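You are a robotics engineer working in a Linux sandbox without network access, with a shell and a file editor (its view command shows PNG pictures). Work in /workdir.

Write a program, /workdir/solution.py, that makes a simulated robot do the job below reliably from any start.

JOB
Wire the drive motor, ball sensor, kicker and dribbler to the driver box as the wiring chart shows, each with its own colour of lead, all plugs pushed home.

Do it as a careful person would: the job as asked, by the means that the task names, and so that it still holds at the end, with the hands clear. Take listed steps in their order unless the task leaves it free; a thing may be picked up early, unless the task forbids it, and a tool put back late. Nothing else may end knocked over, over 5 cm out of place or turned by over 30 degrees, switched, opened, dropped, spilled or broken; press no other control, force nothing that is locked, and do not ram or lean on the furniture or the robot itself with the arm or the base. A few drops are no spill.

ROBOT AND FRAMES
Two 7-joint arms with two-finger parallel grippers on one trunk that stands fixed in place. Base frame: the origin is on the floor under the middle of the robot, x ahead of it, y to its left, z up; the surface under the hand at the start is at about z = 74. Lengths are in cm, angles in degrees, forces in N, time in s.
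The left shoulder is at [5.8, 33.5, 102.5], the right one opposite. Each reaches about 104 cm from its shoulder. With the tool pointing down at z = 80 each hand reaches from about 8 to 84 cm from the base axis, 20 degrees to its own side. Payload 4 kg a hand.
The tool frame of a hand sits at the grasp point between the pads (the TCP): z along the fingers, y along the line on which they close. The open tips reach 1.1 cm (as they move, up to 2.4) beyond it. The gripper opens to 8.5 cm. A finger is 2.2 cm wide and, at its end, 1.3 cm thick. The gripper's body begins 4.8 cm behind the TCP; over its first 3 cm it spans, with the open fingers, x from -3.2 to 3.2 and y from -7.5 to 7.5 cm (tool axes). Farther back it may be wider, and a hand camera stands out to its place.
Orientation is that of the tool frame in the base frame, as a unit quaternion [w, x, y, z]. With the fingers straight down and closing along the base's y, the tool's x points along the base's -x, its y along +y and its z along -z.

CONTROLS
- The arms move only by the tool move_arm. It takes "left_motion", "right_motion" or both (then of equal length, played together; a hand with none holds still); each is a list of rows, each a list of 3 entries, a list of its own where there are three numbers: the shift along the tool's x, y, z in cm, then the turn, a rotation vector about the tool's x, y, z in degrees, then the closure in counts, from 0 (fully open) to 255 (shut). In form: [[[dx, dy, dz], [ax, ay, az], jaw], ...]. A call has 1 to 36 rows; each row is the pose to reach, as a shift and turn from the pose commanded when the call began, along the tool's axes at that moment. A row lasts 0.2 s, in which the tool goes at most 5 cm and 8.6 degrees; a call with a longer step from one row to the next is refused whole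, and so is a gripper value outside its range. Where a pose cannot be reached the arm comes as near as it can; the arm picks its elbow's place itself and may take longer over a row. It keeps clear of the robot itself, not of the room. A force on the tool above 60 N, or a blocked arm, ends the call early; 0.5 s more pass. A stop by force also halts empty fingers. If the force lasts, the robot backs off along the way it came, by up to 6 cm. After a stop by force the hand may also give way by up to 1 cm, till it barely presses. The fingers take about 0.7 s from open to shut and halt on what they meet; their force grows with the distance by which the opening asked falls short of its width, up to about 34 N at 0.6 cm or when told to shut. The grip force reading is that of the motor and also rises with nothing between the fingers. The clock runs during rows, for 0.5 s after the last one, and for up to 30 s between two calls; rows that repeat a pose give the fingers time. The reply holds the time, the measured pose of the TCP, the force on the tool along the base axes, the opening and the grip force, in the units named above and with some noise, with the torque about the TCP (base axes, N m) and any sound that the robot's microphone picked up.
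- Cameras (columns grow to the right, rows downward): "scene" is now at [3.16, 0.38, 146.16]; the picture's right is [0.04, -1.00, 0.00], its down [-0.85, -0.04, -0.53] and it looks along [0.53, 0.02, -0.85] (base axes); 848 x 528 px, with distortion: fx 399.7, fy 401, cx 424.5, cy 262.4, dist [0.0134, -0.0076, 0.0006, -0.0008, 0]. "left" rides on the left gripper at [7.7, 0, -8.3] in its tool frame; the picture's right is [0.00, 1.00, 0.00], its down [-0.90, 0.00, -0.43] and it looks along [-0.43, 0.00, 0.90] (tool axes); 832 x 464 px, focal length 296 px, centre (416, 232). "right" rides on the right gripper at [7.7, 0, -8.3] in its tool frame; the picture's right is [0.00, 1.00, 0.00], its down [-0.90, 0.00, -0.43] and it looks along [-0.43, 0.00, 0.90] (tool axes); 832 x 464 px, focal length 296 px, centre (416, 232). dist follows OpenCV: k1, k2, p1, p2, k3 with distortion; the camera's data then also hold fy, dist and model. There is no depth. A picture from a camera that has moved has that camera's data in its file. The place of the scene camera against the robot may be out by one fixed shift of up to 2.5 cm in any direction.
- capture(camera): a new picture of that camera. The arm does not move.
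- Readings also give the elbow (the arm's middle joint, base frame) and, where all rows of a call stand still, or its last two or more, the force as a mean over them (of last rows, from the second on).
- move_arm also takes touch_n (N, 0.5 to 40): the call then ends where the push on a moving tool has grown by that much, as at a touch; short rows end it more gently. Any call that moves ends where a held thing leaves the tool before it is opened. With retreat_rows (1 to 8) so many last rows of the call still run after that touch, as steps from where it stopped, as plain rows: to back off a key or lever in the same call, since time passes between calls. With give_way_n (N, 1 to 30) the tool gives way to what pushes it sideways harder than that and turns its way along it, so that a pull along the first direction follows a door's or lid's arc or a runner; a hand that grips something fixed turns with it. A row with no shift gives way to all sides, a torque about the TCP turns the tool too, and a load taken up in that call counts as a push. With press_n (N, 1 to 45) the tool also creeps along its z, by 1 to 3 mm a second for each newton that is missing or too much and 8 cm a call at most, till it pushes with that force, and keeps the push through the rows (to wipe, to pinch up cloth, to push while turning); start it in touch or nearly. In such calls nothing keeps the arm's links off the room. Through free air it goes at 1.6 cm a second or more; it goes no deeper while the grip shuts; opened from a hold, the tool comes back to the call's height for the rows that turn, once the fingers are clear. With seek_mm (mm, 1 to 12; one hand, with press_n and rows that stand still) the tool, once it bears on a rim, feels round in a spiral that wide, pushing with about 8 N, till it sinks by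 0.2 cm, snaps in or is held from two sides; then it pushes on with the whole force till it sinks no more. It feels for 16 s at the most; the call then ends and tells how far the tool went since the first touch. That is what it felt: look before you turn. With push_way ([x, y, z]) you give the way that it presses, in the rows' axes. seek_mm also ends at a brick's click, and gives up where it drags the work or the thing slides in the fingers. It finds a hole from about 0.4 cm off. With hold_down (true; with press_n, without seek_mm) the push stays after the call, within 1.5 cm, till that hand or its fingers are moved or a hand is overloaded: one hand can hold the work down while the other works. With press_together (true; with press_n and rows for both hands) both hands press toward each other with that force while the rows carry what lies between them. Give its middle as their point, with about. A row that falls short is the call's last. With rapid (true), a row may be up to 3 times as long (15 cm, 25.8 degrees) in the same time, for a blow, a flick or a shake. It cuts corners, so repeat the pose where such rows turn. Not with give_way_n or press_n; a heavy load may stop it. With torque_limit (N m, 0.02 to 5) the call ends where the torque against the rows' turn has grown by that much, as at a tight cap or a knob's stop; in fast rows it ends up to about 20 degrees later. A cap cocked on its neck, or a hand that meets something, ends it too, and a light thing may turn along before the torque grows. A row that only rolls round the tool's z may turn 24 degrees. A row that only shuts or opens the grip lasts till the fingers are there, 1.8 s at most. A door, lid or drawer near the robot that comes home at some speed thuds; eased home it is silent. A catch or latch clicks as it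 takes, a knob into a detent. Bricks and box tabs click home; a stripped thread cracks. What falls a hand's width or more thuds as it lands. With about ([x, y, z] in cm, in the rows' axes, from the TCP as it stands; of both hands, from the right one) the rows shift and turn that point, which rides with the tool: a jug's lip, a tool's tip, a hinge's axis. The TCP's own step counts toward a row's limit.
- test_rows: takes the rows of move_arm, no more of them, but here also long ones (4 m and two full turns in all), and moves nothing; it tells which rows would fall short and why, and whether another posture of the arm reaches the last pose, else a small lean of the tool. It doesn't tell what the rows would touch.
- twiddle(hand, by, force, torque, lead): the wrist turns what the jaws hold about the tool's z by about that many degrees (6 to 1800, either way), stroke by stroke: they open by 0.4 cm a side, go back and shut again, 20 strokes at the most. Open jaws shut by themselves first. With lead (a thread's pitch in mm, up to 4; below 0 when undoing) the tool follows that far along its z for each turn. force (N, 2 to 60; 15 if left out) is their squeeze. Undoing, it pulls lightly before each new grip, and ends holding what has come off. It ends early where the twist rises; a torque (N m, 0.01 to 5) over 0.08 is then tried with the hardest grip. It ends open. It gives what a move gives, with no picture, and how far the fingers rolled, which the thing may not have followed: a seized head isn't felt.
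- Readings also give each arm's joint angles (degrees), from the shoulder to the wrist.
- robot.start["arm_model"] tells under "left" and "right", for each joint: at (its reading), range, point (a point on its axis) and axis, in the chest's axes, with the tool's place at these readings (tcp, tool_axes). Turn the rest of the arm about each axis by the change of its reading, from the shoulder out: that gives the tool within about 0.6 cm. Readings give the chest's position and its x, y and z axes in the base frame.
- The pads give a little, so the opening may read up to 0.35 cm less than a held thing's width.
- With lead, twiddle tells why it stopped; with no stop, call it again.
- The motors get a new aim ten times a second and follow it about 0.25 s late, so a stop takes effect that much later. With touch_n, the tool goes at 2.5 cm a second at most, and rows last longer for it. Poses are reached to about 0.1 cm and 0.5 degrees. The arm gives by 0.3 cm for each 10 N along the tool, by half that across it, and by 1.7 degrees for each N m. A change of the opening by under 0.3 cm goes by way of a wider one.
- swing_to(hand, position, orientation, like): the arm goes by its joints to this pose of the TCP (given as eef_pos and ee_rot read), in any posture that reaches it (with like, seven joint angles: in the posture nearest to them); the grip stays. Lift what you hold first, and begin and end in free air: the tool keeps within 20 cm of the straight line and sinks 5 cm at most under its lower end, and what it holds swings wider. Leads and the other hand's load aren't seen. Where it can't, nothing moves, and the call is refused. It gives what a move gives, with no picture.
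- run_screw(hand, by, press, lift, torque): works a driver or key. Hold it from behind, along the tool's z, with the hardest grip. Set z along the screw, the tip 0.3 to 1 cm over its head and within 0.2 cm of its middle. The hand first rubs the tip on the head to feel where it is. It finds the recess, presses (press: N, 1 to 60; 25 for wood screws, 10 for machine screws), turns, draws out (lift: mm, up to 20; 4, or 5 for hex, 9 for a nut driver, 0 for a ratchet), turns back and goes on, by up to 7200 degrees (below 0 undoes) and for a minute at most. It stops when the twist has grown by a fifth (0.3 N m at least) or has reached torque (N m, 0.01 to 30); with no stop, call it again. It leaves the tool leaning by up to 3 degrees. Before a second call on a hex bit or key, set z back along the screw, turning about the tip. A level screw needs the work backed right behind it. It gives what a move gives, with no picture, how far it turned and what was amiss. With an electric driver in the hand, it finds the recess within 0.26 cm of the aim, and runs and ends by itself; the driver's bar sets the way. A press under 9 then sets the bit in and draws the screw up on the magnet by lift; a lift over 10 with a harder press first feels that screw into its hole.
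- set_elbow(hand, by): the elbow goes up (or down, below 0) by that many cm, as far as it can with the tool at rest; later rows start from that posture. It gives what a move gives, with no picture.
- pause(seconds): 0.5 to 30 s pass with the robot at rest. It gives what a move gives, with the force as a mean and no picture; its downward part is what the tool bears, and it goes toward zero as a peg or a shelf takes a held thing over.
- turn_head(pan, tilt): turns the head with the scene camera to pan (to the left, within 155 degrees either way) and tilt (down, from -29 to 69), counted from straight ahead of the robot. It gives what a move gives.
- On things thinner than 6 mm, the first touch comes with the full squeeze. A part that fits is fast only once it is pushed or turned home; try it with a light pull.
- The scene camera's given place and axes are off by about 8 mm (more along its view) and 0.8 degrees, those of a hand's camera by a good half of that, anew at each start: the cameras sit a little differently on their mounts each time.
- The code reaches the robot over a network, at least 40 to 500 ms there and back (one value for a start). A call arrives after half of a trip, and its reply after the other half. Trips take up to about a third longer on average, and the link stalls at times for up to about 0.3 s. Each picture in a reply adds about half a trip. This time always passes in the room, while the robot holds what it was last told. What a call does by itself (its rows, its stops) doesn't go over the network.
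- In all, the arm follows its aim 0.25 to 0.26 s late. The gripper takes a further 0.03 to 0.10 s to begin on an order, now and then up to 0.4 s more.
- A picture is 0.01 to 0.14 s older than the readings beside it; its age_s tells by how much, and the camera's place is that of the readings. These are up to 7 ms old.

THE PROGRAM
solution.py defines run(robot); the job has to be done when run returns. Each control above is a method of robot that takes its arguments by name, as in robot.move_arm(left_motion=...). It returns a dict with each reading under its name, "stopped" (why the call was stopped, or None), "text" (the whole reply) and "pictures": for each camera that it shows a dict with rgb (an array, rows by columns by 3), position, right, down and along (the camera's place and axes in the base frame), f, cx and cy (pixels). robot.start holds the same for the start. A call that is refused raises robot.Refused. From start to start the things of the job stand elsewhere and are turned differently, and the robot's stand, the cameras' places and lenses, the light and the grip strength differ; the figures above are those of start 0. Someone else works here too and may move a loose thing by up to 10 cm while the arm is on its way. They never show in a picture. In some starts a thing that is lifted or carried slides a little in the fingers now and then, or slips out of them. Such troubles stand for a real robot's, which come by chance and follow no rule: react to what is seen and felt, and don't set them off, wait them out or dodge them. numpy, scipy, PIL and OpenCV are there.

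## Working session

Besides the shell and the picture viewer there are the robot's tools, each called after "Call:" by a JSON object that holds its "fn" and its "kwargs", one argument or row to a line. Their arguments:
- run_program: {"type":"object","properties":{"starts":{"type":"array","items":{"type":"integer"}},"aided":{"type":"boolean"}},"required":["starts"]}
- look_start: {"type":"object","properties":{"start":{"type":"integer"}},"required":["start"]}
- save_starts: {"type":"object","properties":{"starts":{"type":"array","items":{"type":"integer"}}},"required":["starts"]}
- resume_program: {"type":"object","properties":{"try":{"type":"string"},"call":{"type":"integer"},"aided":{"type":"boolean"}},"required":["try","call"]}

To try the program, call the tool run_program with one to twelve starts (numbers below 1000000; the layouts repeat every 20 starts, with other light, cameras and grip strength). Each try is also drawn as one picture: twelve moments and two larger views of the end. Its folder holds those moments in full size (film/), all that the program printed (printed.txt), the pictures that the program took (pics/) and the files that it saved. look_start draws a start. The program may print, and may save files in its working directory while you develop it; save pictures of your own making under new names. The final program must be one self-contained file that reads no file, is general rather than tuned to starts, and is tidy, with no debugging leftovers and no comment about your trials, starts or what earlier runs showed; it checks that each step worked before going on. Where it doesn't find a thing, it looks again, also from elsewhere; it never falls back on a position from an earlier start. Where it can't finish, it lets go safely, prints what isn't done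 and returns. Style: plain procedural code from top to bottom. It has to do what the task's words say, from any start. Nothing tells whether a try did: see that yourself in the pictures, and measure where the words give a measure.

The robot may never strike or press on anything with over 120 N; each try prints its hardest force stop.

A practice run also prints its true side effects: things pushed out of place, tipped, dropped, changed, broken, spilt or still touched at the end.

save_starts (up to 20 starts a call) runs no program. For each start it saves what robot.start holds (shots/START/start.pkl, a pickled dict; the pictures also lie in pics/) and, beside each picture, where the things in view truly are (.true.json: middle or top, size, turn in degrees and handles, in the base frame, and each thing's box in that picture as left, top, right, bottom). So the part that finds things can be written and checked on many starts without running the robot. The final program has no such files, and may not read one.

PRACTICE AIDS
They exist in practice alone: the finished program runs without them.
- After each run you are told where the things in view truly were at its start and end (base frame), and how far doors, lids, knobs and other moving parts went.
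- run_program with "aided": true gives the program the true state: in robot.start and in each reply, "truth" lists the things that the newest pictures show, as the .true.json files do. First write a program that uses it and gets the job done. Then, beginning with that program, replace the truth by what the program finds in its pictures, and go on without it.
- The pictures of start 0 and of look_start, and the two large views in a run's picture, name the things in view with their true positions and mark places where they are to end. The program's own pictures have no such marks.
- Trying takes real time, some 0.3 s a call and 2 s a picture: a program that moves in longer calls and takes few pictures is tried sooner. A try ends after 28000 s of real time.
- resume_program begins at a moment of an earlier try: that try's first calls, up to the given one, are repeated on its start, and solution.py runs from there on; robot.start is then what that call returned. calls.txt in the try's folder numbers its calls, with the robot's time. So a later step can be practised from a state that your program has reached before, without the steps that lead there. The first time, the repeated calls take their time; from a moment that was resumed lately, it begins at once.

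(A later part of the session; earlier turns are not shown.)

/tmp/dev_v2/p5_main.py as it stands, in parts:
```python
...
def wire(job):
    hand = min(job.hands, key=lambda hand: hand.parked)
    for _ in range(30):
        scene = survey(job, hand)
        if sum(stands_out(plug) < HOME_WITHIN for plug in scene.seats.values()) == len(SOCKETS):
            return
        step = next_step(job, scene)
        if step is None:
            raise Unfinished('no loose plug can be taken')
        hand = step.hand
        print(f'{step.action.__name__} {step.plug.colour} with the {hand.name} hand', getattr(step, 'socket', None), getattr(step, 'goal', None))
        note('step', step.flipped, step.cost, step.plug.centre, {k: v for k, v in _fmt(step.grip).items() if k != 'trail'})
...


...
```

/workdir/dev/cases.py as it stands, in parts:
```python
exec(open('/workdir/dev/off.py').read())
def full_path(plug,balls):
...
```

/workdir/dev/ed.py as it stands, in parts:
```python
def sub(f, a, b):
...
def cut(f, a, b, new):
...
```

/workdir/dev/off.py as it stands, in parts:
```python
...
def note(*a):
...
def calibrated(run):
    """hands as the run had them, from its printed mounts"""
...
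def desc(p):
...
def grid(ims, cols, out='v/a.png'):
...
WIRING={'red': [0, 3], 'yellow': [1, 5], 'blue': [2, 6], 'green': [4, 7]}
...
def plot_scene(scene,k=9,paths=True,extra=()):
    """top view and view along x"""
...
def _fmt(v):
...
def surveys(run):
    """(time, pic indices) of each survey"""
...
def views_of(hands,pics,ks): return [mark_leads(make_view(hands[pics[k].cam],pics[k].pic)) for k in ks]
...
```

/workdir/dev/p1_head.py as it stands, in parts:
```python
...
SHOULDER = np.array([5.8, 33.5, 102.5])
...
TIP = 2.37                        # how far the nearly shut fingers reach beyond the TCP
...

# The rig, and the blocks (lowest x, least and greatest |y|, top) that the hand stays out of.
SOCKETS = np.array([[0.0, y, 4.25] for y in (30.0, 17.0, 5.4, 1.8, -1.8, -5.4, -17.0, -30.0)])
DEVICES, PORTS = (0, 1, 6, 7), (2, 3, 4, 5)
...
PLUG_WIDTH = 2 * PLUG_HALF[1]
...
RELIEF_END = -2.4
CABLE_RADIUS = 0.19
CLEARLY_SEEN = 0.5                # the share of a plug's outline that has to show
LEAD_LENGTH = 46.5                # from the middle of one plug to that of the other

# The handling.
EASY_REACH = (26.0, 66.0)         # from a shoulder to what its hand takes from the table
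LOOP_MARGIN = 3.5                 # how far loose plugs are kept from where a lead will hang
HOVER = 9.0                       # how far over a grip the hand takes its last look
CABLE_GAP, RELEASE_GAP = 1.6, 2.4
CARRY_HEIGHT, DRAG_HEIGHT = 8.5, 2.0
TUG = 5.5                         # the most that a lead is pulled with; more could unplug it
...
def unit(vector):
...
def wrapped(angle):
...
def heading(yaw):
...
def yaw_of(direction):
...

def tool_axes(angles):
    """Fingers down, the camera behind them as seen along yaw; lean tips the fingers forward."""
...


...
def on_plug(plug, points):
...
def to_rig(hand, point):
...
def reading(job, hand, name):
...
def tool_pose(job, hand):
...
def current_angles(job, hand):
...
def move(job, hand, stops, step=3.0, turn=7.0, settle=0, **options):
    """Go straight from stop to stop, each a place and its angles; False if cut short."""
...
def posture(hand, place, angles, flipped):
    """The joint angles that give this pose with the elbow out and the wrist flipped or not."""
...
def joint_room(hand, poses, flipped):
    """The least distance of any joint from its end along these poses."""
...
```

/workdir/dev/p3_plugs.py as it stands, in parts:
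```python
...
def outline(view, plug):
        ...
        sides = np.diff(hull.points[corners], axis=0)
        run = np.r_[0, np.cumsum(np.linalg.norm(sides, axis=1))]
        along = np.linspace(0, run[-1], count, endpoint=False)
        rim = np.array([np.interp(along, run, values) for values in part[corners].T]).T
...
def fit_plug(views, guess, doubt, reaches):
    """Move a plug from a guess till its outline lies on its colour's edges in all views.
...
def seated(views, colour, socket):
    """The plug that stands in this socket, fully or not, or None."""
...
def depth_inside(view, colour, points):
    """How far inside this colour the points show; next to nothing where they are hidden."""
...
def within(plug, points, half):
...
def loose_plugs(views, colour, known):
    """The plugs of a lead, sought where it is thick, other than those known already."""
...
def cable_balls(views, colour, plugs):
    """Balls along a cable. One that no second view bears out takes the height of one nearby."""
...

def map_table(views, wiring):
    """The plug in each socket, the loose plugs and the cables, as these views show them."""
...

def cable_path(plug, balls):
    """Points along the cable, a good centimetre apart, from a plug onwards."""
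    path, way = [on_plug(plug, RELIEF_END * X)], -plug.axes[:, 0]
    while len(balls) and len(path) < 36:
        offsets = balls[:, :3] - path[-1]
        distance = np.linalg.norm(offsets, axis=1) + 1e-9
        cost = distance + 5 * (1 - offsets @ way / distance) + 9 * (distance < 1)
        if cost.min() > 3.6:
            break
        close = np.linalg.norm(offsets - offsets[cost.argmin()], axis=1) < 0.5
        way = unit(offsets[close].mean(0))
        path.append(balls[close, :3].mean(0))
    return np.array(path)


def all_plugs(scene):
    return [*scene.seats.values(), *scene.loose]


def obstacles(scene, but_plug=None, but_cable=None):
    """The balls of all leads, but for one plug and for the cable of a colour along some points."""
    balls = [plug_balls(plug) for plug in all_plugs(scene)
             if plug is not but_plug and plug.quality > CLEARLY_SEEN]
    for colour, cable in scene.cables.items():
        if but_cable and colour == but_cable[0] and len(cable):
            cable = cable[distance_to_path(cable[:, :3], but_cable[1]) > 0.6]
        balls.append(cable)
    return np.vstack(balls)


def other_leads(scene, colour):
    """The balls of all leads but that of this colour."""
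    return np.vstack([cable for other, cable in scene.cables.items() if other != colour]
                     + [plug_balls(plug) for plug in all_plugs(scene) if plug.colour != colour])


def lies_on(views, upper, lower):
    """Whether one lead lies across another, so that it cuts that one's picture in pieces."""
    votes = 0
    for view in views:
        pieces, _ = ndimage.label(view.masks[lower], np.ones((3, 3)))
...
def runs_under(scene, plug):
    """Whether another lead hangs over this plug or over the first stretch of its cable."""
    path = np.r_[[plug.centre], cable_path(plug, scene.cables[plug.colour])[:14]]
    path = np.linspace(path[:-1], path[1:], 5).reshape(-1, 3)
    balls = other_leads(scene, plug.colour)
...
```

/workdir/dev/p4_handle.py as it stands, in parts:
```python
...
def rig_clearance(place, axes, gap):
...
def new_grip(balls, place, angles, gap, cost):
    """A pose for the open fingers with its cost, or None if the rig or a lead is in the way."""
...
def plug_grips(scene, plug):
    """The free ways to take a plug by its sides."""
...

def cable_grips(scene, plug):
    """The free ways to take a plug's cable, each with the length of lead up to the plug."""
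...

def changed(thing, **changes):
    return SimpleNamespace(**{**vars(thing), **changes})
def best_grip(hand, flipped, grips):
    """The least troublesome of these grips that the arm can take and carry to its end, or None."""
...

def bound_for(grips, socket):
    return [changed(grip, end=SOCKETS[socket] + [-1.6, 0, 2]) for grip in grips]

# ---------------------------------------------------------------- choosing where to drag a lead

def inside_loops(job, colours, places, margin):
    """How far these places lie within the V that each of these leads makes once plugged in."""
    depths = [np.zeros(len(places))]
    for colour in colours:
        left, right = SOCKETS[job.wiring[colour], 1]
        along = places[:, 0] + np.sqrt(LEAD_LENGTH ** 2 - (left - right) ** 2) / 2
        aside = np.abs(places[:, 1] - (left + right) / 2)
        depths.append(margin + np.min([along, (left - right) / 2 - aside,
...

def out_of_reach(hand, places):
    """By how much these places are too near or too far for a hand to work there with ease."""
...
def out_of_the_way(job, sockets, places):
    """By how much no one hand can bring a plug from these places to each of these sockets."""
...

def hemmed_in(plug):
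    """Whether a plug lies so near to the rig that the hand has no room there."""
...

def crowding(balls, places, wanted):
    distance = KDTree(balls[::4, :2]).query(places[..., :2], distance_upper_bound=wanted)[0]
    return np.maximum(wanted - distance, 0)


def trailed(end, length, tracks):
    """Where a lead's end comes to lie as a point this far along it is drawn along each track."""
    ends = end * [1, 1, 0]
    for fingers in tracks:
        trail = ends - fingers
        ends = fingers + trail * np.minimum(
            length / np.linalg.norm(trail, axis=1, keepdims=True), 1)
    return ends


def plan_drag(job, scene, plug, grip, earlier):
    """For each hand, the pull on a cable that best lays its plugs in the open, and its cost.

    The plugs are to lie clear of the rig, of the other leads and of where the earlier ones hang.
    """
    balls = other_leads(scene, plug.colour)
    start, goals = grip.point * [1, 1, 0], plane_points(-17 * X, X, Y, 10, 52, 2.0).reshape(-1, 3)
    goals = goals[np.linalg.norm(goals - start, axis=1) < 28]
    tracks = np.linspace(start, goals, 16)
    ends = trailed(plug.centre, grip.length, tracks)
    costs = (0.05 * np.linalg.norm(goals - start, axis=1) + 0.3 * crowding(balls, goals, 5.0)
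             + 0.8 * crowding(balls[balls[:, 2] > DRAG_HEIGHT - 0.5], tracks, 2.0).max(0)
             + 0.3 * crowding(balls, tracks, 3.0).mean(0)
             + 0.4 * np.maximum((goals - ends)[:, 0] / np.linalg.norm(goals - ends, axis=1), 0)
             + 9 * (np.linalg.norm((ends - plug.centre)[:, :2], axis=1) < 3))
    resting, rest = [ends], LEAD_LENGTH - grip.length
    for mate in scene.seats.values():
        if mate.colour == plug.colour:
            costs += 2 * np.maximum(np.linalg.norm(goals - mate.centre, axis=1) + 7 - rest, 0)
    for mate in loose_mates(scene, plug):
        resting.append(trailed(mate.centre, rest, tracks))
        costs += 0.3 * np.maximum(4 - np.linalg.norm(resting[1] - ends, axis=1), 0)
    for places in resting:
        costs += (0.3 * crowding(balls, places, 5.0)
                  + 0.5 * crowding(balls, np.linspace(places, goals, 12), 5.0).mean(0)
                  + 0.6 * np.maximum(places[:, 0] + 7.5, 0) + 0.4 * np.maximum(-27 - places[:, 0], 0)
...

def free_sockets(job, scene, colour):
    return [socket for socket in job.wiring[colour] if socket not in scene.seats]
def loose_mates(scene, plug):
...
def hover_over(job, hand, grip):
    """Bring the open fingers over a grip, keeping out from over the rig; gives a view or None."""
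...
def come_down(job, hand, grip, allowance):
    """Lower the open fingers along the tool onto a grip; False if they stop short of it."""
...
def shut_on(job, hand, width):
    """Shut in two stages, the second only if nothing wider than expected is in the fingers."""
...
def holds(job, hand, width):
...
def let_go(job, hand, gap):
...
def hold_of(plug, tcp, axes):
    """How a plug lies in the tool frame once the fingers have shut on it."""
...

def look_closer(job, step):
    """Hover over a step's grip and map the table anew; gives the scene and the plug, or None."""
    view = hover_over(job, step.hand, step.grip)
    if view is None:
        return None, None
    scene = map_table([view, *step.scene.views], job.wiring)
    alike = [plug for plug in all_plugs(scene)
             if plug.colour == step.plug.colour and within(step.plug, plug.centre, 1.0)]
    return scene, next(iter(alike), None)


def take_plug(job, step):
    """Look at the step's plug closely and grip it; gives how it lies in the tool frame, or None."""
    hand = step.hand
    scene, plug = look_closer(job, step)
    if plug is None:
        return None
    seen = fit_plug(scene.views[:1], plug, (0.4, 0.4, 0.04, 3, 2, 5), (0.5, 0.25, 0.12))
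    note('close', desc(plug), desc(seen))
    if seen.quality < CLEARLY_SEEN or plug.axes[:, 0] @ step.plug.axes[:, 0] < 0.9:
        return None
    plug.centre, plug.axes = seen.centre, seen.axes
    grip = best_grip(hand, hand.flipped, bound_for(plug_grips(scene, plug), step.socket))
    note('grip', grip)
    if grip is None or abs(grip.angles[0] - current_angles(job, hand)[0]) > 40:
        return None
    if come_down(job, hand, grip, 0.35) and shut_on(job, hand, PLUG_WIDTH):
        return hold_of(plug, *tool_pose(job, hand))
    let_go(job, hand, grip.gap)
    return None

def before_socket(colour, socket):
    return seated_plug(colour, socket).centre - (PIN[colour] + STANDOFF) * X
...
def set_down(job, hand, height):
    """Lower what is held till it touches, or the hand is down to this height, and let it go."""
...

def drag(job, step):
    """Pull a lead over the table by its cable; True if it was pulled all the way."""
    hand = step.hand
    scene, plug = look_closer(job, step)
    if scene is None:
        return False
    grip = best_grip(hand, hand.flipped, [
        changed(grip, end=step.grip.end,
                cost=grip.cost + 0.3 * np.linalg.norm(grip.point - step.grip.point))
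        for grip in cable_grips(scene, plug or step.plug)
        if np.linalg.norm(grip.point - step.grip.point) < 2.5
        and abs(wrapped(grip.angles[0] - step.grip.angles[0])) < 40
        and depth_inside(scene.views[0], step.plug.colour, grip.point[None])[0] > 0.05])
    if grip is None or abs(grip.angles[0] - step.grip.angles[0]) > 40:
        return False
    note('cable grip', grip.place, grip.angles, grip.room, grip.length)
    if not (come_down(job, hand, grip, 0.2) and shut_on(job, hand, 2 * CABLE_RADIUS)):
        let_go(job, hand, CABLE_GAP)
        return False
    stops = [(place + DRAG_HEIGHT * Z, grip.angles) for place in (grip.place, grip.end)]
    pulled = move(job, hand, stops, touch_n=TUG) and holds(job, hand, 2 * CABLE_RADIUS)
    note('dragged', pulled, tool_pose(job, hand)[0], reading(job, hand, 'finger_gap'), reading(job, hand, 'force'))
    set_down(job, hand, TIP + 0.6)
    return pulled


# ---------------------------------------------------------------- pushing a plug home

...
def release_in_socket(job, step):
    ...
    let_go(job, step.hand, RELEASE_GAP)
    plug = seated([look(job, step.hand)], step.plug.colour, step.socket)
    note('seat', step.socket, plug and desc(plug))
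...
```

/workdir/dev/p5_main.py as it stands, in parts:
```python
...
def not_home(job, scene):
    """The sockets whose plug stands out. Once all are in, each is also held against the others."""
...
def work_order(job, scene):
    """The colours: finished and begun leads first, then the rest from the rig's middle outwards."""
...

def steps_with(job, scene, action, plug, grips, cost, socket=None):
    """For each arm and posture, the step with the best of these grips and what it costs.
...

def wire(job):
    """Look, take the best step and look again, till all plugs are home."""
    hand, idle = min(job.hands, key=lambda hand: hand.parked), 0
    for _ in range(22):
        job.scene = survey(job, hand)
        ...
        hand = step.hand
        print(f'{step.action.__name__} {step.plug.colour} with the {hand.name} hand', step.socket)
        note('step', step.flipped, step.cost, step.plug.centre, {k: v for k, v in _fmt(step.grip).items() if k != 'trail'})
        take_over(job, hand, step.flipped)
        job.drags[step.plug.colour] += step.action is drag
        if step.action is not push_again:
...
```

```bash
cd /workdir; rm -rf /tmp/dev_v3; cp -r dev /tmp/dev_v3; cat dev/ed.py; cat > /tmp/e1.py <<'EOF'
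exec(open('/workdir/dev/ed.py').read())
sub(p1,"""LEAD_LENGTH = 46.5                # from the middle of one plug to that of the other
""","""LEAD_LENGTH = 47.5                # from the middle of one plug to that of the other
LINKS = 20                        # of the chain that stands for a lead when its moves are foreseen
CABLE_FRICTION, PLUG_FRICTION = 0.0007, 0.013       # against the cable's bending stiffness
""")
sub(p1,"""# The rig, and the blocks""","""# The table's edges, the rig, and the blocks""")
sub(p1,"""(lowest x, least and greatest |y|, top) that the hand stays out of.
""","""(lowest x, least and greatest |y|, top) it fills.
TABLE_FRONT, TABLE_SIDE = -32.0, 59.0
""")
sub(p1,"""def tool_axes(angles):""","""def run_lengths(path):
    return np.r_[0, np.cumsum(np.linalg.norm(np.diff(path, axis=0), axis=1))]


def excess(values):
    return np.maximum(values, 0)


def off_table(places):
    \"\"\"How far these places lie beyond the table's edge; below zero on the table.\"\"\"
    return np.maximum(TABLE_FRONT - places[..., 0], np.abs(places[..., 1]) - TABLE_SIDE)


def tool_axes(angles):""")
sub(p3,"""        run = np.r_[0, np.cumsum(np.linalg.norm(sides, axis=1))]
""","""        run = run_lengths(hull.points[corners])
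""")
cut(p3,"def map_table(","def all_plugs(",'''def cable_path(plug, balls):
    """Points along the cable, a good centimetre apart, from a plug's middle onwards."""
    path, way = [plug.centre, on_plug(plug, RELIEF_END * X)], -plug.axes[:, 0]
    while len(balls) and run_lengths(path)[-1] < LEAD_LENGTH - 4:
        offsets = balls[:, :3] - path[-1]
        distance = np.linalg.norm(offsets, axis=1) + 1e-9
        cost = distance + 5 * (1 - offsets @ way / distance) + 9 * (distance < 1)
        if cost.min() > 3.6:
            break
        close = np.linalg.norm(offsets - offsets[cost.argmin()], axis=1) < 0.5
        way = unit(offsets[close].mean(0))
        path.append(balls[close, :3].mean(0))
    return np.array(path)


def trace_lead(plugs, balls):
    """A lead from end to end: points on it, how far along each lies, and an even chain of links.

    What hangs over the table's edge is thought of as lying straight on beyond it.
    """
    first, *others = sorted(plugs, key=lambda plug: -plug.quality)
    path = cable_path(first, balls)
    at_edge = np.flatnonzero(off_table(path[2:]) > -1.2)
    if others and others[0].quality > 0.4:
        back = cable_path(others[0], balls)
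    elif others and not len(at_edge):
        back = others[0].centre[None]
    else:
        path = path[:3 + min(at_edge, default=len(path))]
        outwards = max((-X, Y, -Y), key=lambda way: off_table(path[-1] + 9 * way))
        back = path[-1:] + outwards * (LEAD_LENGTH - run_lengths(path)[-1])
    near, far = run_lengths(path), LEAD_LENGTH - run_lengths(back)
    middle = np.clip(LEAD_LENGTH / 2, far[-1], near[-1])
    points = np.r_[path[near <= middle], back[far > middle + 0.3][::-1]]
    lengths = np.r_[near[near <= middle], far[far > middle + 0.3][::-1]]
    even = np.linspace(0, LEAD_LENGTH, LINKS + 1)
    chain = np.array([np.interp(even, lengths, values) for values in points.T]).T
    return SimpleNamespace(points=points, lengths=lengths, chain=chain * [1, 1, 0])


def map_table(views, wiring):
    """The plug in each socket, the loose plugs and the cables, as these views show them."""
    scene = SimpleNamespace(views=views, seats={}, loose=[], cables={}, leads={})
    for colour, sockets in wiring.items():
        seats = {socket: plug for socket in sockets if (plug := seated(views, colour, socket))}
        loose = loose_plugs(views, colour, seats.values())
        plugs = [*seats.values(), *loose]
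        scene.seats.update(seats)
        scene.loose += loose
        scene.cables[colour] = cable_balls(views, colour, plugs)
        if plugs:
            scene.leads[colour] = trace_lead(plugs, scene.cables[colour])
    return scene


''')
sub(p3,"""    path = np.r_[[plug.centre], cable_path(plug, scene.cables[plug.colour])[:14]]
""","""    path = cable_path(plug, scene.cables[plug.colour])[:15]
""")
cut(p4,"def cable_grips(","def changed(",'''def cable_grips(scene, colour):
    """The free ways to take a lead by its cable, each with the link of its chain that it holds."""
    path, lengths = scene.leads[colour].points, scene.leads[colour].lengths
    grips = []
    for index in range(2, len(path) - 2):
        point, way = path[index], path[index - 1] - path[index + 1]
        if off_table(point) > -1 or np.linalg.norm(way) > 5:
            continue
        balls = obstacles(scene, None, (colour, path[max(index - 2, 1):min(index + 3, len(path) - 1)]))
        for turn, lean in product((0, 180), (0, 12, -12)):
            angles = np.array([wrapped(yaw_of(way) + turn), lean, 0])
            tips = np.r_[point[:2], max(point[2] - 0.9, 0) + 1.1 * np.sin(np.radians(abs(lean)))]
            grip = new_grip(balls, tips - TIP * tool_axes(angles)[:, 2], angles, CABLE_GAP,
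                            0.03 * abs(lean) + 0.3 * point[2] + 0.5 * excess(off_table(point) + 4))
            if grip:
                grips.append(changed(grip, point=point, end_angles=None,
                                     link=int(LINKS * lengths[index] / LEAD_LENGTH)))
    return grips


def reachable(hand, flipped, grip):
    """The grip, turned the way round in which the arm can also go on to its end, or None."""
    yaw = grip.angles[0]
    for start_yaw in (yaw, yaw - 360 * np.sign(yaw))[:1 + (abs(yaw) > 150)]:
        start = np.r_[start_yaw, grip.angles[1:]]
        end = start + [grip.turn, 0, 0] if grip.end_angles is None else grip.end_angles
        poses = [(grip.place + HOVER * Z, share * start) for share in (0, 0.5, 1)]
        poses += zip(np.linspace(grip.place, grip.end, 5), np.linspace(start, end, 5))
        poses += [(grip.end + 7 * Z, end)]
        if all(joint_room(hand, poses[:count], flipped) > 5 for count in (1, 4, None)):
            return changed(grip, angles=start)
    return None


''')
sub(p4,"# ---------------------------------------------------------------- choosing where to drag a lead","# ---------------------------------------------------------------- foreseeing how a lead moves")
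cut(p4,"def crowding(","def free_sockets(",'''def crowding(balls, places, wanted):
    distance = KDTree(balls[::4, :2]).query(places[..., :2], distance_upper_bound=wanted)[0]
    return excess(wanted - distance)


def slide(chain, link, shifts, turns, loose):
    """How a lead lies after each step, as the fingers shift and turn one link of its chain.

    The chain is springy, and rubs on the table mostly with its plugs; of those, one that is not
    loose stays put. Each row of shifts and turns is a step, each column another move.
    """
    friction = np.full(LINKS + 1, CABLE_FRICTION)
    friction[:2] = (PLUG_FRICTION, CABLE_FRICTION) if loose[0] else 1.0
    friction[-2:] = (CABLE_FRICTION, PLUG_FRICTION) if loose[1] else 1.0
    points = chain @ [1, 1j, 0]
    levers = np.abs(np.diff(points)) * np.tri(LINKS + 1, LINKS, -1)
    levers -= levers[link:link + 2].mean(0)
    joints = np.diff(np.eye(LINKS), axis=0)
    springs, held = joints.T @ joints * LINKS / LEAD_LENGTH, 50 * np.eye(LINKS)[link]
    start = np.unwrap(np.angle(np.diff(points)))
    angles, change, states = np.tile(start, (shifts.shape[1], 1)), 0, [points]
    for grip, turn in zip(points[link:link + 2].mean() + shifts @ [1, 1j, 0], np.radians(turns)):
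        before, angles = angles, angles + 0.7 * change
        for _ in range(3):
            ways = np.exp(1j * angles)
            slips = grip[:, None] + ways @ levers.T - states[-1]
            rub = friction / np.maximum(np.abs(slips), 0.05)
            stiffness = ((levers.T * rub[:, None]) @ levers * (ways[..., None] / ways[:, None]).real
                         + springs + np.diag(held + 0.02))
            torques = (((rub * slips) @ levers / ways).imag + (angles - 0.8 * start) @ springs
                       + held * (angles - start - turn[:, None]))
            angles = angles - np.linalg.solve(stiffness, torques[..., None])[..., 0].clip(-0.3, 0.3)
        change = angles - before
        states.append(grip[:, None] + np.exp(1j * angles) @ levers.T)
    return np.real(np.array(states[1:])[..., None] * [1, -1j, 0])


def bending(chains):
    """The angle at each joint of these chains."""
    links = np.diff(chains @ [1, 1j, 0])
    return np.angle(links[..., 1:] * links[..., :-1].conj())


def awkwardness(job, scene, colour, chains, earlier, sockets):
    """How hard it will be to bring the first end of each of these chains to these sockets.

    It is to lie clear of the rig, the table's edge, all leads and where the earlier ones hang.
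    """
    balls, places = other_leads(scene, colour), chains[..., 0, :]
    own = np.linalg.norm(chains[..., 4:, :] - places[..., None, :], axis=-1).min(-1)
    return (0.3 * crowding(balls, places, 5.0) + 0.7 * crowding(balls, places, 3.0)
            + 0.5 * crowding(balls, chains[..., :LINKS // 2, :], 5.0).mean(-1)
            + 1.5 * excess(5 - own) + 0.6 * excess(places[..., 0] + 7.5)
            + 0.4 * excess(off_table(places) + 6) + 1.5 * excess(off_table(places) + 3.5)
            + 0.2 * inside_loops(job, earlier, places, 2 * LOOP_MARGIN)
            + 0.5 * inside_loops(job, earlier, places, LOOP_MARGIN + 1)
            + 0.3 * out_of_the_way(job, sockets, places))


def loose_ends(scene, colour):
    """For each end of a lead's chain, whether it is loose."""
    return [all(np.linalg.norm((plug.centre - end)[:2]) > 0.01 for plug in scene.seats.values())
            for end in scene.leads[colour].chain[[0, -1]]]


def plan_pulls(job, scene, colour, link, earlier):
    """The pulls on this link that best lay a lead's plugs in the open: shift, turn and cost.

    There is one for each hand and each way to turn the fingers.
    """
    def so_far(values):
        return np.maximum.accumulate(values)

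    chain, loose = scene.leads[colour].chain, loose_ends(scene, colour)
    balls, distances = other_leads(scene, colour), np.arange(2.0, 29.0, 2.0)[:, None]
    yaws, rates = np.array(list(product(range(0, 360, 15), (-2.0, 0.0, 2.0)))).T
    shifts, turns = distances[..., None] * [heading(yaw) for yaw in yaws], distances * rates
    chains, goals = slide(chain, link, shifts, turns, loose), chain[link:link + 2].mean(0) + shifts
    brushes = so_far(excess(crowding(balls, chains, 2.0) - crowding(balls, chain, 2.0)))
    overhang = so_far(excess(off_table(chains) - np.maximum(off_table(chain), -3)))
    costs = (0.05 * distances + 0.01 * np.abs(turns) + 0.3 * crowding(balls, goals, 5.0)
             + 0.8 * so_far(crowding(balls[balls[:, 2] > DRAG_HEIGHT - 0.5], goals, 2.0))
             + 0.4 * np.abs(bending(chains) - bending(chain)).sum(-1)
             + brushes.mean(-1) + 0.3 * overhang.max(-1)
             + 0.5 * excess(chains[..., 3:-3, 0].max(-1) + 2)
             + 99 * ((goals[..., 0] > -7) | (off_table(goals) > -5))
             + 9 * (np.linalg.norm((chains - chain)[..., [0, -1], :], axis=-1).max(-1) < 3))
    for end, way, length in ((0, 1, link + 0.5), (-1, -1, LINKS - link - 0.5)):
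        if loose[end]:
            costs += 0.8 * brushes[..., end] + 2 * overhang[..., end] + awkwardness(
                job, scene, colour, chains[..., ::way, :], earlier, free_sockets(job, scene, colour))
        else:
            taut = np.linalg.norm(goals - chain[end], axis=-1) - length * LEAD_LENGTH / LINKS
            costs += 2 * excess(taut + 5)
    pulls = []
    for hand, rate in product(job.hands, np.unique(rates)):
        totals = np.where(rates == rate, costs + 2 * out_of_reach(hand, goals), np.inf)
        best = np.unravel_index(totals.argmin(), totals.shape)
        pulls.append((shifts[best], turns[best], totals[best], chains[best]))
    return pulls


def trouble_for_mate(job, scene, plug, socket):
    """How awkwardly a lead's other end will lie once this plug has been carried to a socket."""
    chain = scene.leads[plug.colour].chain
    if np.linalg.norm(chain[-1] - plug.centre) < np.linalg.norm(chain[0] - plug.centre):
        chain = chain[::-1]
    (x, y, _), (_, socket_y, _) = plug.centre, SOCKETS[socket]
    stops = np.array([[x, y, 0], [min(x, -8), y, 0], [-8, socket_y, 0], [-2, socket_y, 0]]) - [x, y, 0]
    turns = -yaw_of(plug.axes[:, 0]) * np.array([0, 0, 1, 1])
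    shifts, turns = (np.concatenate([np.linspace(start, stop, count) for start, stop, count
                                     in zip(values, values[1:], (4, 24, 4))]) for values in (stops, turns))
    chains = slide(chain, 0, shifts[:, None], turns[:, None], (True, True))[:, 0, ::-1]
    left = [other for other in job.wiring[plug.colour] if other != socket]
    return (awkwardness(job, scene, plug.colour, chains[-1], [], left)
            + excess(off_table(chains[:, 0]).max() + 8))


''')
sub(p4,"""    depths = [np.zeros(len(places))]""","""    depths = [np.zeros(places.shape[:-1])]""")
sub(p4,"""        along = places[:, 0] + np.sqrt(LEAD_LENGTH ** 2 - (left - right) ** 2) / 2
        aside = np.abs(places[:, 1] - (left + right) / 2)""","""        along = places[..., 0] + np.sqrt(LEAD_LENGTH ** 2 - (left - right) ** 2) / 2 - 0.6
        aside = np.abs(places[..., 1] - (left + right) / 2)""")
cut(p4,"def look_closer(","def before_socket(",'''def look_closer(job, step):
    """Hover over a step's grip and map the table anew; gives the scene, or None."""
    view = hover_over(job, step.hand, step.grip)
    return view and map_table([view, *step.scene.views], job.wiring)


def take_plug(job, step):
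    """Look at the step's plug closely and grip it; gives how it lies in the tool frame, or None."""
    hand, scene = step.hand, look_closer(job, step)
    plug = scene and next((plug for plug in all_plugs(scene) if plug.colour == step.colour
                           and within(step.plug, plug.centre, 1.0)), None)
    if plug is None:
        return None
    seen = fit_plug(scene.views[:1], plug, (0.4, 0.4, 0.04, 3, 2, 5), (0.5, 0.25, 0.12))
    note('close', desc(plug), desc(seen))
    if seen.quality < CLEARLY_SEEN or plug.axes[:, 0] @ step.plug.axes[:, 0] < 0.9:
        return None
    plug.centre, plug.axes = seen.centre, seen.axes
    grip = best_grip(hand, hand.flipped, bound_for(plug_grips(scene, plug), step.socket))
    note('grip', grip)
    if grip is None or abs(grip.angles[0] - current_angles(job, hand)[0]) > 40:
        return None
    if come_down(job, hand, grip, 0.35) and shut_on(job, hand, PLUG_WIDTH):
        return hold_of(plug, *tool_pose(job, hand))
    let_go(job, hand, grip.gap)
    return None


''')
cut(p4,"def drag(","# ---------------------------------------------------------------- pushing a plug home",'''def drag(job, step):
    """Pull a lead over the table by its cable; True if it was pulled all the way."""
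    hand, scene, planned = step.hand, look_closer(job, step), step.grip
    if scene is None or step.colour not in scene.leads:
        return False
    grip = best_grip(hand, hand.flipped, [
        changed(grip, end=grip.place + planned.end - planned.place, turn=planned.turn,
                cost=grip.cost + 0.5 * np.linalg.norm(grip.point - planned.point))
        for grip in cable_grips(scene, step.colour)
        if np.linalg.norm(grip.point - planned.point) < 2.0
        and abs(wrapped(grip.angles[0] - planned.angles[0])) < 40
        and depth_inside(scene.views[0], step.colour, grip.point[None])[0] > 0.05])
    if grip is None or abs(grip.angles[0] - planned.angles[0]) > 40 or not clear_of_rig(grip):
        return False
    note('cable grip', grip.place, grip.angles, grip.room, grip.link)
    if not (come_down(job, hand, grip, 0.2) and shut_on(job, hand, 2 * CABLE_RADIUS)):
        let_go(job, hand, CABLE_GAP)
        return False
    pulled = move(job, hand, pull_stops(grip), touch_n=TUG) and holds(job, hand, 2 * CABLE_RADIUS)
    note('dragged', pulled, tool_pose(job, hand)[0], reading(job, hand, 'finger_gap'), reading(job, hand, 'force'))
    set_down(job, hand, TIP + 0.6)
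    return pulled


''')
sub(p4,"""def bound_for(grips, socket):""",'''def pull_stops(grip):
    """The poses through which a cable is pulled."""
    return [(grip.place + share * (grip.end - grip.place) + DRAG_HEIGHT * Z,
             grip.angles + [share * grip.turn, 0, 0]) for share in (0, 0.5, 1)]


def clear_of_rig(grip):
    return all(rig_clearance(place - DRAG_HEIGHT * Z, tool_axes(angles), grip.gap) > 0.3
               for place, angles in pull_stops(grip)[1:])


def bound_for(grips, socket):''')
sub(p4,"step.plug.colour, step.socket)","step.colour, step.socket)")
cut(p5,"def steps_with(","def wire(",'''def steps_with(job, step, grips):
    """For each arm and posture, this step with the best of these grips and what it then costs.

    A grip costs more near one that went wrong before, and with a change of arm or posture.
    """
    steps = []
    for hand, flipped in product(job.hands, (True, False)):
        grip = best_grip(hand, flipped, [changed(grip, cost=grip.cost + sum(
            1.5 + 0.7 * (failed.hand is hand) + 0.7 * (failed.socket == step.socket)
            for failed in job.setbacks if np.linalg.norm(grip.place - failed.grip.place) < 2.5))
            for grip in grips])
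        if grip:
            cost = step.cost + grip.cost + 0.3 * hand.parked + 0.8 * (flipped != hand.flipped)
            steps.append(changed(step, hand=hand, flipped=flipped, grip=grip, cost=cost))
    return steps


def plug_step(action, scene, plug, socket, cost):
    return SimpleNamespace(action=action, scene=scene, colour=plug.colour, plug=plug, socket=socket,
                           cost=cost)


def plugging_steps(job, scene, cost, plug):
    """The ways to plug this end in; dearer where they twist the lead or misplace its other end."""
    if plug.quality < CLEARLY_SEEN:
        return []
    grips, sockets, steps = plug_grips(scene, plug), free_sockets(job, scene, plug.colour), []
    cost += 2 * (1 - plug.quality) + 4 * runs_under(scene, plug)
    for socket in sockets:
        extra = 0.04 * np.linalg.norm(SOCKETS[socket] - plug.centre)
        for mate in loose_mates(scene, plug):
            mate_left, socket_left = (np.array([mate.centre, SOCKETS[socket]])
                                      - plug.centre) @ plug.axes[:, 1] > 0
            extra += (2 * (mate_left == (socket == sockets[0])) + 1.5 * (mate_left == socket_left)
                      + min(0.4 * trouble_for_mate(job, scene, plug, socket), 4))
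        steps += steps_with(job, plug_step(plug_in, scene, plug, socket, cost + extra),
                            bound_for(grips, socket))
    return steps


def dragging_steps(job, scene, cost, colour, earlier):
    """The ways to drag a lead so that its loose plugs come to lie better."""
    grips = cable_grips(scene, colour)
    pulls = {link: plan_pulls(job, scene, colour, link, earlier)
             for link in {grip.link for grip in grips}}
    grips = [changed(grip, end=grip.place + shift, turn=turn, cost=grip.cost + 0.7 * trouble, note_ends=chain)
             for grip in grips for shift, turn, trouble, chain in pulls[grip.link] if trouble < 99]
    step = SimpleNamespace(action=drag, scene=scene, colour=colour, socket=None,
                           cost=cost + 2 * job.drags[colour])
    return steps_with(job, step, list(filter(clear_of_rig, grips)))


def next_step(job, scene):
    """The thing to do that promises the least trouble, or None.

    A finished lead hangs over the table like a fence. So the leads are wired one at a time, and
    those whose plugs lie where an earlier one will hang are drawn aside first, from the top down.
    An end that hangs over the table's edge is fetched back before all else.
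    """
    steps, choices, order = [], [], work_order(job, scene)
    for socket in not_home(job, scene):
        plug = scene.seats[socket]
        steps += steps_with(job, plug_step(push_again, scene, plug, socket, 6),
                            bound_for(plug_grips(scene, plug), socket))
    unfinished = [colour for colour in order
                  if free_sockets(job, scene, colour) and colour in scene.leads]
    stacked = [pair for pair in permutations(unfinished, 2) if lies_on(scene.views, *pair)]
    covered = [lower for upper, lower in stacked if (lower, upper) not in stacked]
    note('order', unfinished, stacked)
    for rank, colour in enumerate(unfinished):
        plugs = [plug for plug in scene.loose if plug.colour == colour]
        choices += [(12 + 12 * rank, plugging_steps, plug) for plug in plugs]
        cost = 17 + 12 * rank
        if off_table(scene.leads[colour].chain[[0, -1]]).max() > -0.5:
            cost = -20
        elif any((hemmed_in(plug) and len(plugs) > 1)
                 or inside_loops(job, unfinished[:rank], plug.centre, LOOP_MARGIN) for plug in plugs):
            cost = rank + 15 * (colour in covered)
        choices.append((cost, dragging_steps, colour, order[:order.index(colour)]))
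    for cost, make_steps, *more in sorted(choices, key=lambda choice: choice[0]):
        if all(cost < step.cost for step in steps):
            steps += make_steps(job, scene, cost, *more)
    return min(steps, key=lambda step: step.cost, default=None)


''')
sub(p5,"""        print(f'{step.action.__name__} {step.plug.colour} with""","""        print(f'{step.action.__name__} {step.colour} with""")
sub(p5,"""step.cost, step.plug.centre, {k: v for k, v in _fmt(step.grip).items() if k != 'trail'})""","""step.cost, step.grip.place, step.grip.angles, step.grip.end, getattr(step.grip, 'turn', ''), step.grip.note_ends[[0, -1], :2] if step.action is drag else '')""")
sub(p5,"job.drags[step.plug.colour]","job.drags[step.colour]")
EOF
python3 /tmp/e1.py
cat > dev/plan.py <<'EOF'
# plan.py RUN[@first picture of a survey] ... : what next_step would do, drawn
exec(open('/workdir/dev/off.py').read())
import time
ims=[]; last=None
for a in sys.argv[1:]:
    run,_,k=a.partition('@')
    if run!=last: hands,log,pics=calibrated(run); last=run
    ks=[int(k)+i for i in range(3)] if k else surveys(run)[0][1]
    t0=time.time()
    scene=map_table(views_of(hands,pics,ks),WIRING)
    t1=time.time()
    for h in hands.values(): h.flipped=True; h.parked=h.name!=pics[ks[0]].cam
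    job=SimpleNamespace(hands=[hands['left'],hands['right']],wiring=WIRING,setbacks=[],drags=Counter(),pushed_again=set())
    s=next_step(job,scene); extra=[]
    print(a,hands['left'].origin,'%.1f %.1f s'%(t1-t0,time.time()-t1))
    if s:
        print('   ',s.action.__name__,s.colour,s.hand.name,s.flipped,s.socket,round(s.cost,1),s.grip.place,s.grip.angles,s.grip.end,getattr(s.grip,'link',''),getattr(s.grip,'turn',''))
        extra=[(s.grip.place,s.grip.end)]
    k=5.4
    im=cv2.copyMakeBorder(plot_scene(scene,extra=extra,k=k,paths=False)[:int(36*k)],0,50,0,0,cv2.BORDER_CONSTANT,value=(255,255,255))
    top=lambda p:(int((56-p[1])*k),int((2-p[0])*k))
    cv2.line(im,top((-32,59)),top((-32,-59)),(150,150,150))
    for l in scene.leads.values(): cv2.polylines(im,[np.array([top(q) for q in l.chain])],False,(90,90,90),1,cv2.LINE_AA)
    if s and s.action is drag: cv2.polylines(im,[np.array([top(q) for q in s.grip.note_ends])],False,(255,0,255),2,cv2.LINE_AA)
    cv2.putText(im,a,(5,im.shape[0]-5),0,.5,(0,0,0),1); cv2.rectangle(im,(0,0),im.shape[1::-1],(0,0,0)); ims.append(im)
grid(ims,3)
EOF
OMP_NUM_THREADS=1 python3 dev/plan.py 016_start6 016_start6@19 016_start6@23 016_start6@45 016_start6@49 016_start6@65 016_start14 016_start14@19 016_start14@27 016_start14@43 016_start14@71 016_start14@83 016_start14@89 016_start14@93 016_start16@59 2>&1 | grep -v "# order"
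```

```text
def sub(f, a, b):
    s = open(f).read(); assert s.count(a) == 1, (f, a, s.count(a)); open(f, 'w').write(s.replace(a, b))
def cut(f, a, b, new):
    s = open(f).read(); i = s.index(a); j = s.index(b, i) if b else len(s); open(f, 'w').write(s[:i] + new + s[j:])
p1, p2, p3, p4, p5 = ('/workdir/dev/' + n for n in ('p1_head.py', 'p2_see.py', 'p3_plugs.py', 'p4_handle.py', 'p5_main.py'))
016_start6 [49.    0.03 74.01] 3.2 11.4 s
    drag yellow right True None 3.5 [-13.   -16.51   2.37] [53.94  0.    0.  ] [ -6.78 -39.69   2.37] 6 48.0
016_start6@19 [49.    0.03 74.01] 4.2 4.2 s
    drag yellow left True None 2.9 [ -5.53 -21.4    2.37] [-85.2   0.    0. ] [-26.78 -27.09   2.37] 3 0.0
016_start6@23 [49.    0.03 74.01] 5.2 0.7 s
    plug_in blue left True 2 13.2 [-14.83   2.61   2.67] [-77.99  12.34   0.  ] [-1.6   5.4   6.25]  
016_start6@45 [49.    0.03 74.01] 2.8 1.9 s
    drag green left True None 3.0 [-14.09 -21.44   2.37] [-152.31    0.      0.  ] [-26.82  -8.71   2.37] 7 36.0
016_start6@49 [49.    0.03 74.01] 2.7 2.8 s
    drag green left True None -2.8 [-29.99 -31.68   2.37] [27.21  0.    0.  ] [ -7.47 -18.68   2.37] 8 52.0
016_start6@65 [49.    0.03 74.01] 2.3 7.8 s
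    drag red left True None 17.5 [-14.68  44.71   2.37] [-136.04    0.      0.  ] [-18.14  42.71   2.37] 6 8.0
016_start14 [53.99 -9.98 74.01] 3.9 10.3 s
    drag red right True None 2.7 [-27.1   29.36   2.37] [65.36  0.    0.  ] [-21.1   39.75   2.37] 11 0.0
016_start14@19 [53.99 -9.98 74.01] 3.7 3.2 s
    drag red right True None 2.7 [-26.14  30.67   2.37] [39.02  0.    0.  ] [-17.65  39.16   2.37] 9 0.0
016_start14@27 [53.99 -9.98 74.01] 3.3 0.8 s
    plug_in blue right True 2 12.5 [-5.7  -2.88  2.65] [-80.5   10.46   0.  ] [-1.6   5.4   6.25]  
016_start14@43 [53.99 -9.98 74.01] 3.1 1.8 s
    drag yellow right True None 19.5 [ -7.94 -44.11   2.37] [84.74  0.    0.  ] [-19.25 -32.8    2.37] 5 0.0
016_start14@71 [53.99 -9.98 74.01] 2.6 1.6 s
    drag yellow right True None 18.2 [-27.62 -44.5    2.37] [29.15  0.    0.  ] [-14.1  -48.12   2.37] 5 0.0
016_start14@83 [53.99 -9.98 74.01] 2.4 0.4 s
    plug_in yellow right True 1 16.7 [-18.7  -39.44   2.66] [96.51 11.33  0.  ] [-1.6  17.    6.25]  
016_start14@89 [53.99 -9.98 74.01] 2.3 1.1 s
    drag yellow right True None -14.9 [-27.67  -7.5    3.38] [ -7.23 -12.     0.  ] [ -6.89 -19.5    3.38] 11 0.0
016_start14@93 [53.99 -9.98 74.01] 2.3 2.1 s
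    drag yellow right True None -15.2 [-26.88 -14.48   3.9 ] [ -0.65 -12.     0.  ] [ -7.57 -19.65   3.9 ] 11 0.0
016_start16@59 [49.    0.06 74.  ] 3.6 0.5 s
    plug_in yellow right True 1 16.1 [-15.44 -35.33   2.65] [77.67 10.52  0.  ] [-1.6  17.    6.25]  
```

View /workdir/v/a.png

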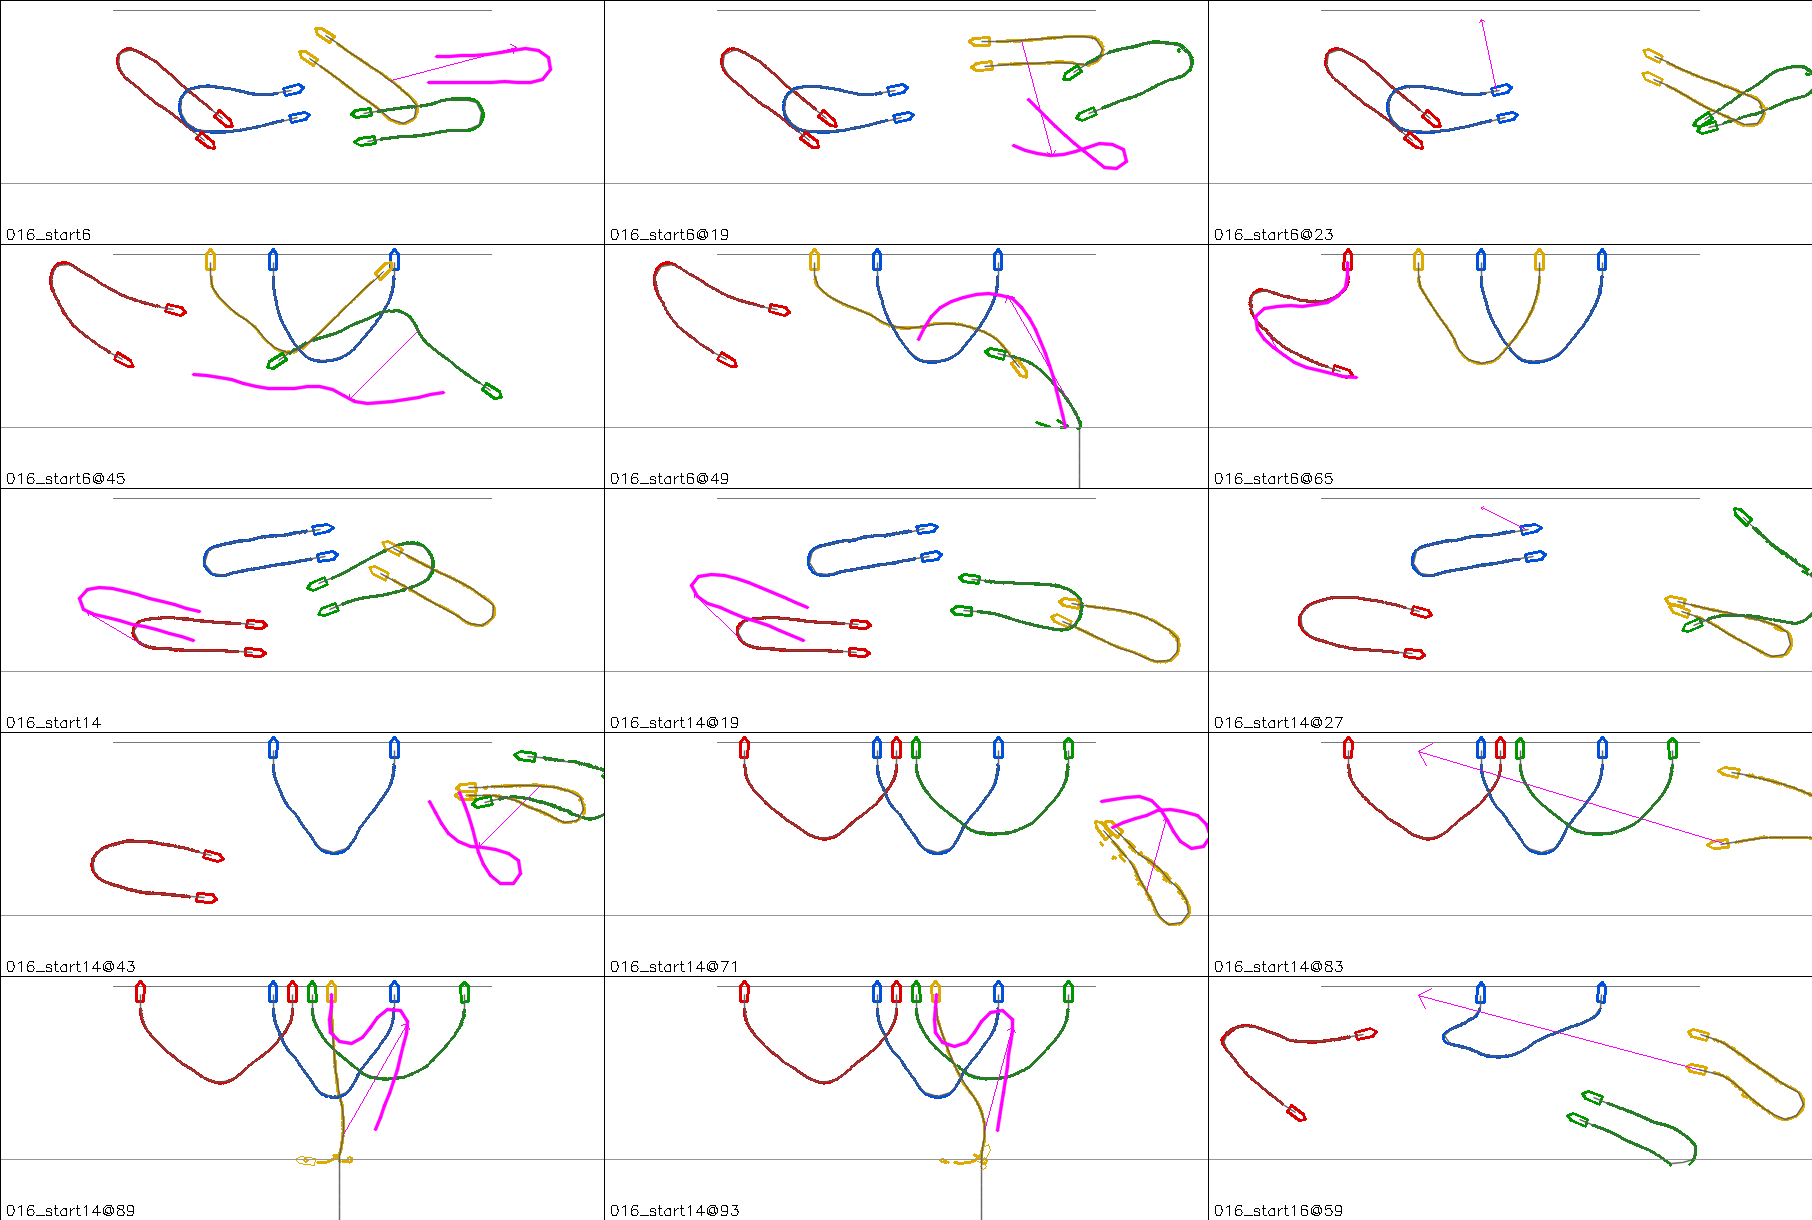

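```bash
cd /workdir; cat > /tmp/e2.py <<'EOF'
exec(open('/workdir/dev/ed.py').read())
sub(p4,"def awkwardness(",'''def self_crossings(chains):
    points = chains @ [1, 1j, 0]
    sides = ((points[..., None, :] - points[..., :-1, None]) / np.diff(points)[..., None]).imag
    straddles = sides[..., 1:] * sides[..., :-1] < -1e-6
    return (straddles & straddles.swapaxes(-1, -2)).sum((-1, -2)) / 2


def awkwardness(''')
sub(p4,"""            + 1.5 * excess(5 - own) + 0.6 * excess(places[..., 0] + 7.5)
""","""            + 1.5 * excess(5 - own) + 2 * self_crossings(chains) + 0.6 * excess(places[..., 0] + 7.5)
""")
cut(p4,"def out_of_reach(","def hemmed_in(",'''def out_of_reach(hand, places, margin=0.0):
    """By how much these places are too near or too far for a hand to work there with ease."""
    shoulder = to_rig(hand, SHOULDER * [1, hand.side, 1])
    distance = np.linalg.norm((places - shoulder)[..., :2], axis=-1)
    return excess(np.maximum(EASY_REACH[0] - distance, distance - EASY_REACH[1]) + margin)


def out_of_the_way(job, sockets, places):
    """By how much no one hand can bring a plug from these places to each of these sockets."""
    return np.mean([np.min([out_of_reach(hand, places, 4.0)
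                            + out_of_reach(hand, SOCKETS[socket] - 15 * X) for hand in job.hands],
                           axis=0) for socket in sockets], axis=0)


''')
sub(p4,"+ 0.3 * out_of_the_way(","+ 0.4 * out_of_the_way(")
cut(p4,"def pull_stops(","def bound_for(",'''def clear_of_rig(grip):
    """Whether the hand stays clear of the rig on the way from a grip to its end."""
    return all(rig_clearance(grip.place + share * (grip.end - grip.place),
                             tool_axes(grip.angles + [share * grip.turn, 0, 0]), grip.gap) > 0.3
               for share in (0.5, 1))


''')
sub(p4,"""    pulled = move(job, hand, pull_stops(grip), touch_n=TUG) and holds(job, hand, 2 * CABLE_RADIUS)
""","""    balls = other_leads(scene, step.colour)
    passed = KDTree(np.linspace(grip.place, grip.end, 20)[:, :2]).query(balls[:, :2])[0] < 2.5
    top = np.clip(np.percentile(np.r_[balls[passed, 2], 0], 97) + 1.2, DRAG_HEIGHT, CARRY_HEIGHT - TIP)
    lift = max(top + TIP - grip.place[2], 1) * Z
    stops = [(grip.place + lift, grip.angles), (grip.end + lift, grip.angles + [grip.turn, 0, 0])]
    pulled = move(job, hand, stops, touch_n=TUG) and holds(job, hand, 2 * CABLE_RADIUS)
""")
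sub(p5,"for _ in range(22):","for _ in range(30):")
EOF
python3 /tmp/e2.py
OMP_NUM_THREADS=1 python3 dev/plan.py 016_start6 016_start6@19 016_start6@45 016_start6@49 016_start6@65 016_start14@43 016_start14@71 016_start14@89  016_start16@43 016_start16@65 016_start16 016_start19 016_start8 016_start5 016_start1 2>&1 | grep -v "# order"
```

```text
016_start6 [49.    0.03 74.01] 3.0 13.1 s
    drag yellow right True None 3.5 [-13.   -16.51   2.37] [53.94  0.    0.  ] [ -6.78 -39.69   2.37] 6 48.0
016_start6@19 [49.    0.03 74.01] 4.1 2.7 s
    drag yellow right True None 4.9 [ -5.57 -35.57   2.37] [47.43  0.    0.  ] [-16.88 -46.89   2.37] 9 -32.0
016_start6@45 [49.    0.03 74.01] 2.8 2.1 s
    drag green left True None 3.1 [-14.09 -21.44   2.37] [-152.31    0.      0.  ] [-26.82  -8.71   2.37] 7 36.0
016_start6@49 [49.    0.03 74.01] 2.9 3.4 s
    drag green left True None -2.6 [-27.44 -30.21   2.69] [-147.71    0.      0.  ] [ -7.64 -10.41   2.69] 7 56.0
016_start6@65 [49.    0.03 74.01] 2.5 5.4 s
    drag red left True None 17.8 [-11.47  47.48   2.37] [-149.42    0.      0.  ] [-18.4   43.48   2.37] 8 16.0
016_start14@43 [53.99 -9.98 74.01] 3.6 3.2 s
    drag yellow right True None 22.3 [ -7.94 -44.11   2.37] [84.74  0.    0.  ] [-19.25 -32.8    2.37] 5 0.0
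016_start14@71 [53.99 -9.98 74.01] 3.6 2.1 s
    drag yellow right True None 18.7 [-23.87 -42.55   2.37] [22.97  0.    0.  ] [-22.32 -36.75   2.37] 4 12.0
016_start14@89 [53.99 -9.98 74.01] 2.9 1.8 s
    drag yellow right True None -14.9 [-27.67  -7.5    3.38] [ -7.23 -12.     0.  ] [ -6.89 -19.5    3.38] 11 0.0
016_start16@43 [49.    0.06 74.  ] 3.3 3.6 s
    drag red left True None 5.5 [-14.83  28.31   2.37] [-34.43   0.     0.  ] [-8.1  53.42  2.37] 4 0.0
016_start16@65 [49.    0.06 74.  ] 3.1 1.9 s
    drag yellow right True None 20.5 [-10.35 -13.29   2.37] [160.48   0.     0.  ] [-22.35   7.5    2.37] 17 48.0
016_start16 [49.    0.06 74.  ] 3.6 7.0 s
    drag yellow right True None 2.5 [ -3.12 -30.52   2.37] [-5.48  0.    0.  ] [-17.27 -44.66   2.37] 9 0.0
016_start19 [53.96  0.02 74.07] 4.0 7.4 s
    drag yellow right True None 1.6 [-14.18 -34.53   2.37] [43.56  0.    0.  ] [-20.18 -44.92   2.37] 8 0.0
016_start8 [53.95  0.04 74.06] 4.9 5.5 s
    drag yellow right True None 1.6 [ -5.61 -37.58   2.37] [78.  0.  0.] [-12.68 -44.65   2.37] 8 0.0
016_start5 [58.99  4.99 74.07] 3.3 7.5 s
    drag blue left True None 2.9 [-6.28 30.36  2.37] [-107.12    0.      0.  ] [-13.28  42.48   2.37] 7 28.0
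016_start1 [64.02 -4.98 74.03] 3.6 6.8 s
    drag red left True None 2.7 [-27.72  34.74   2.37] [-17.86   0.     0.  ] [-26.17  40.54   2.37] 9 0.0
```

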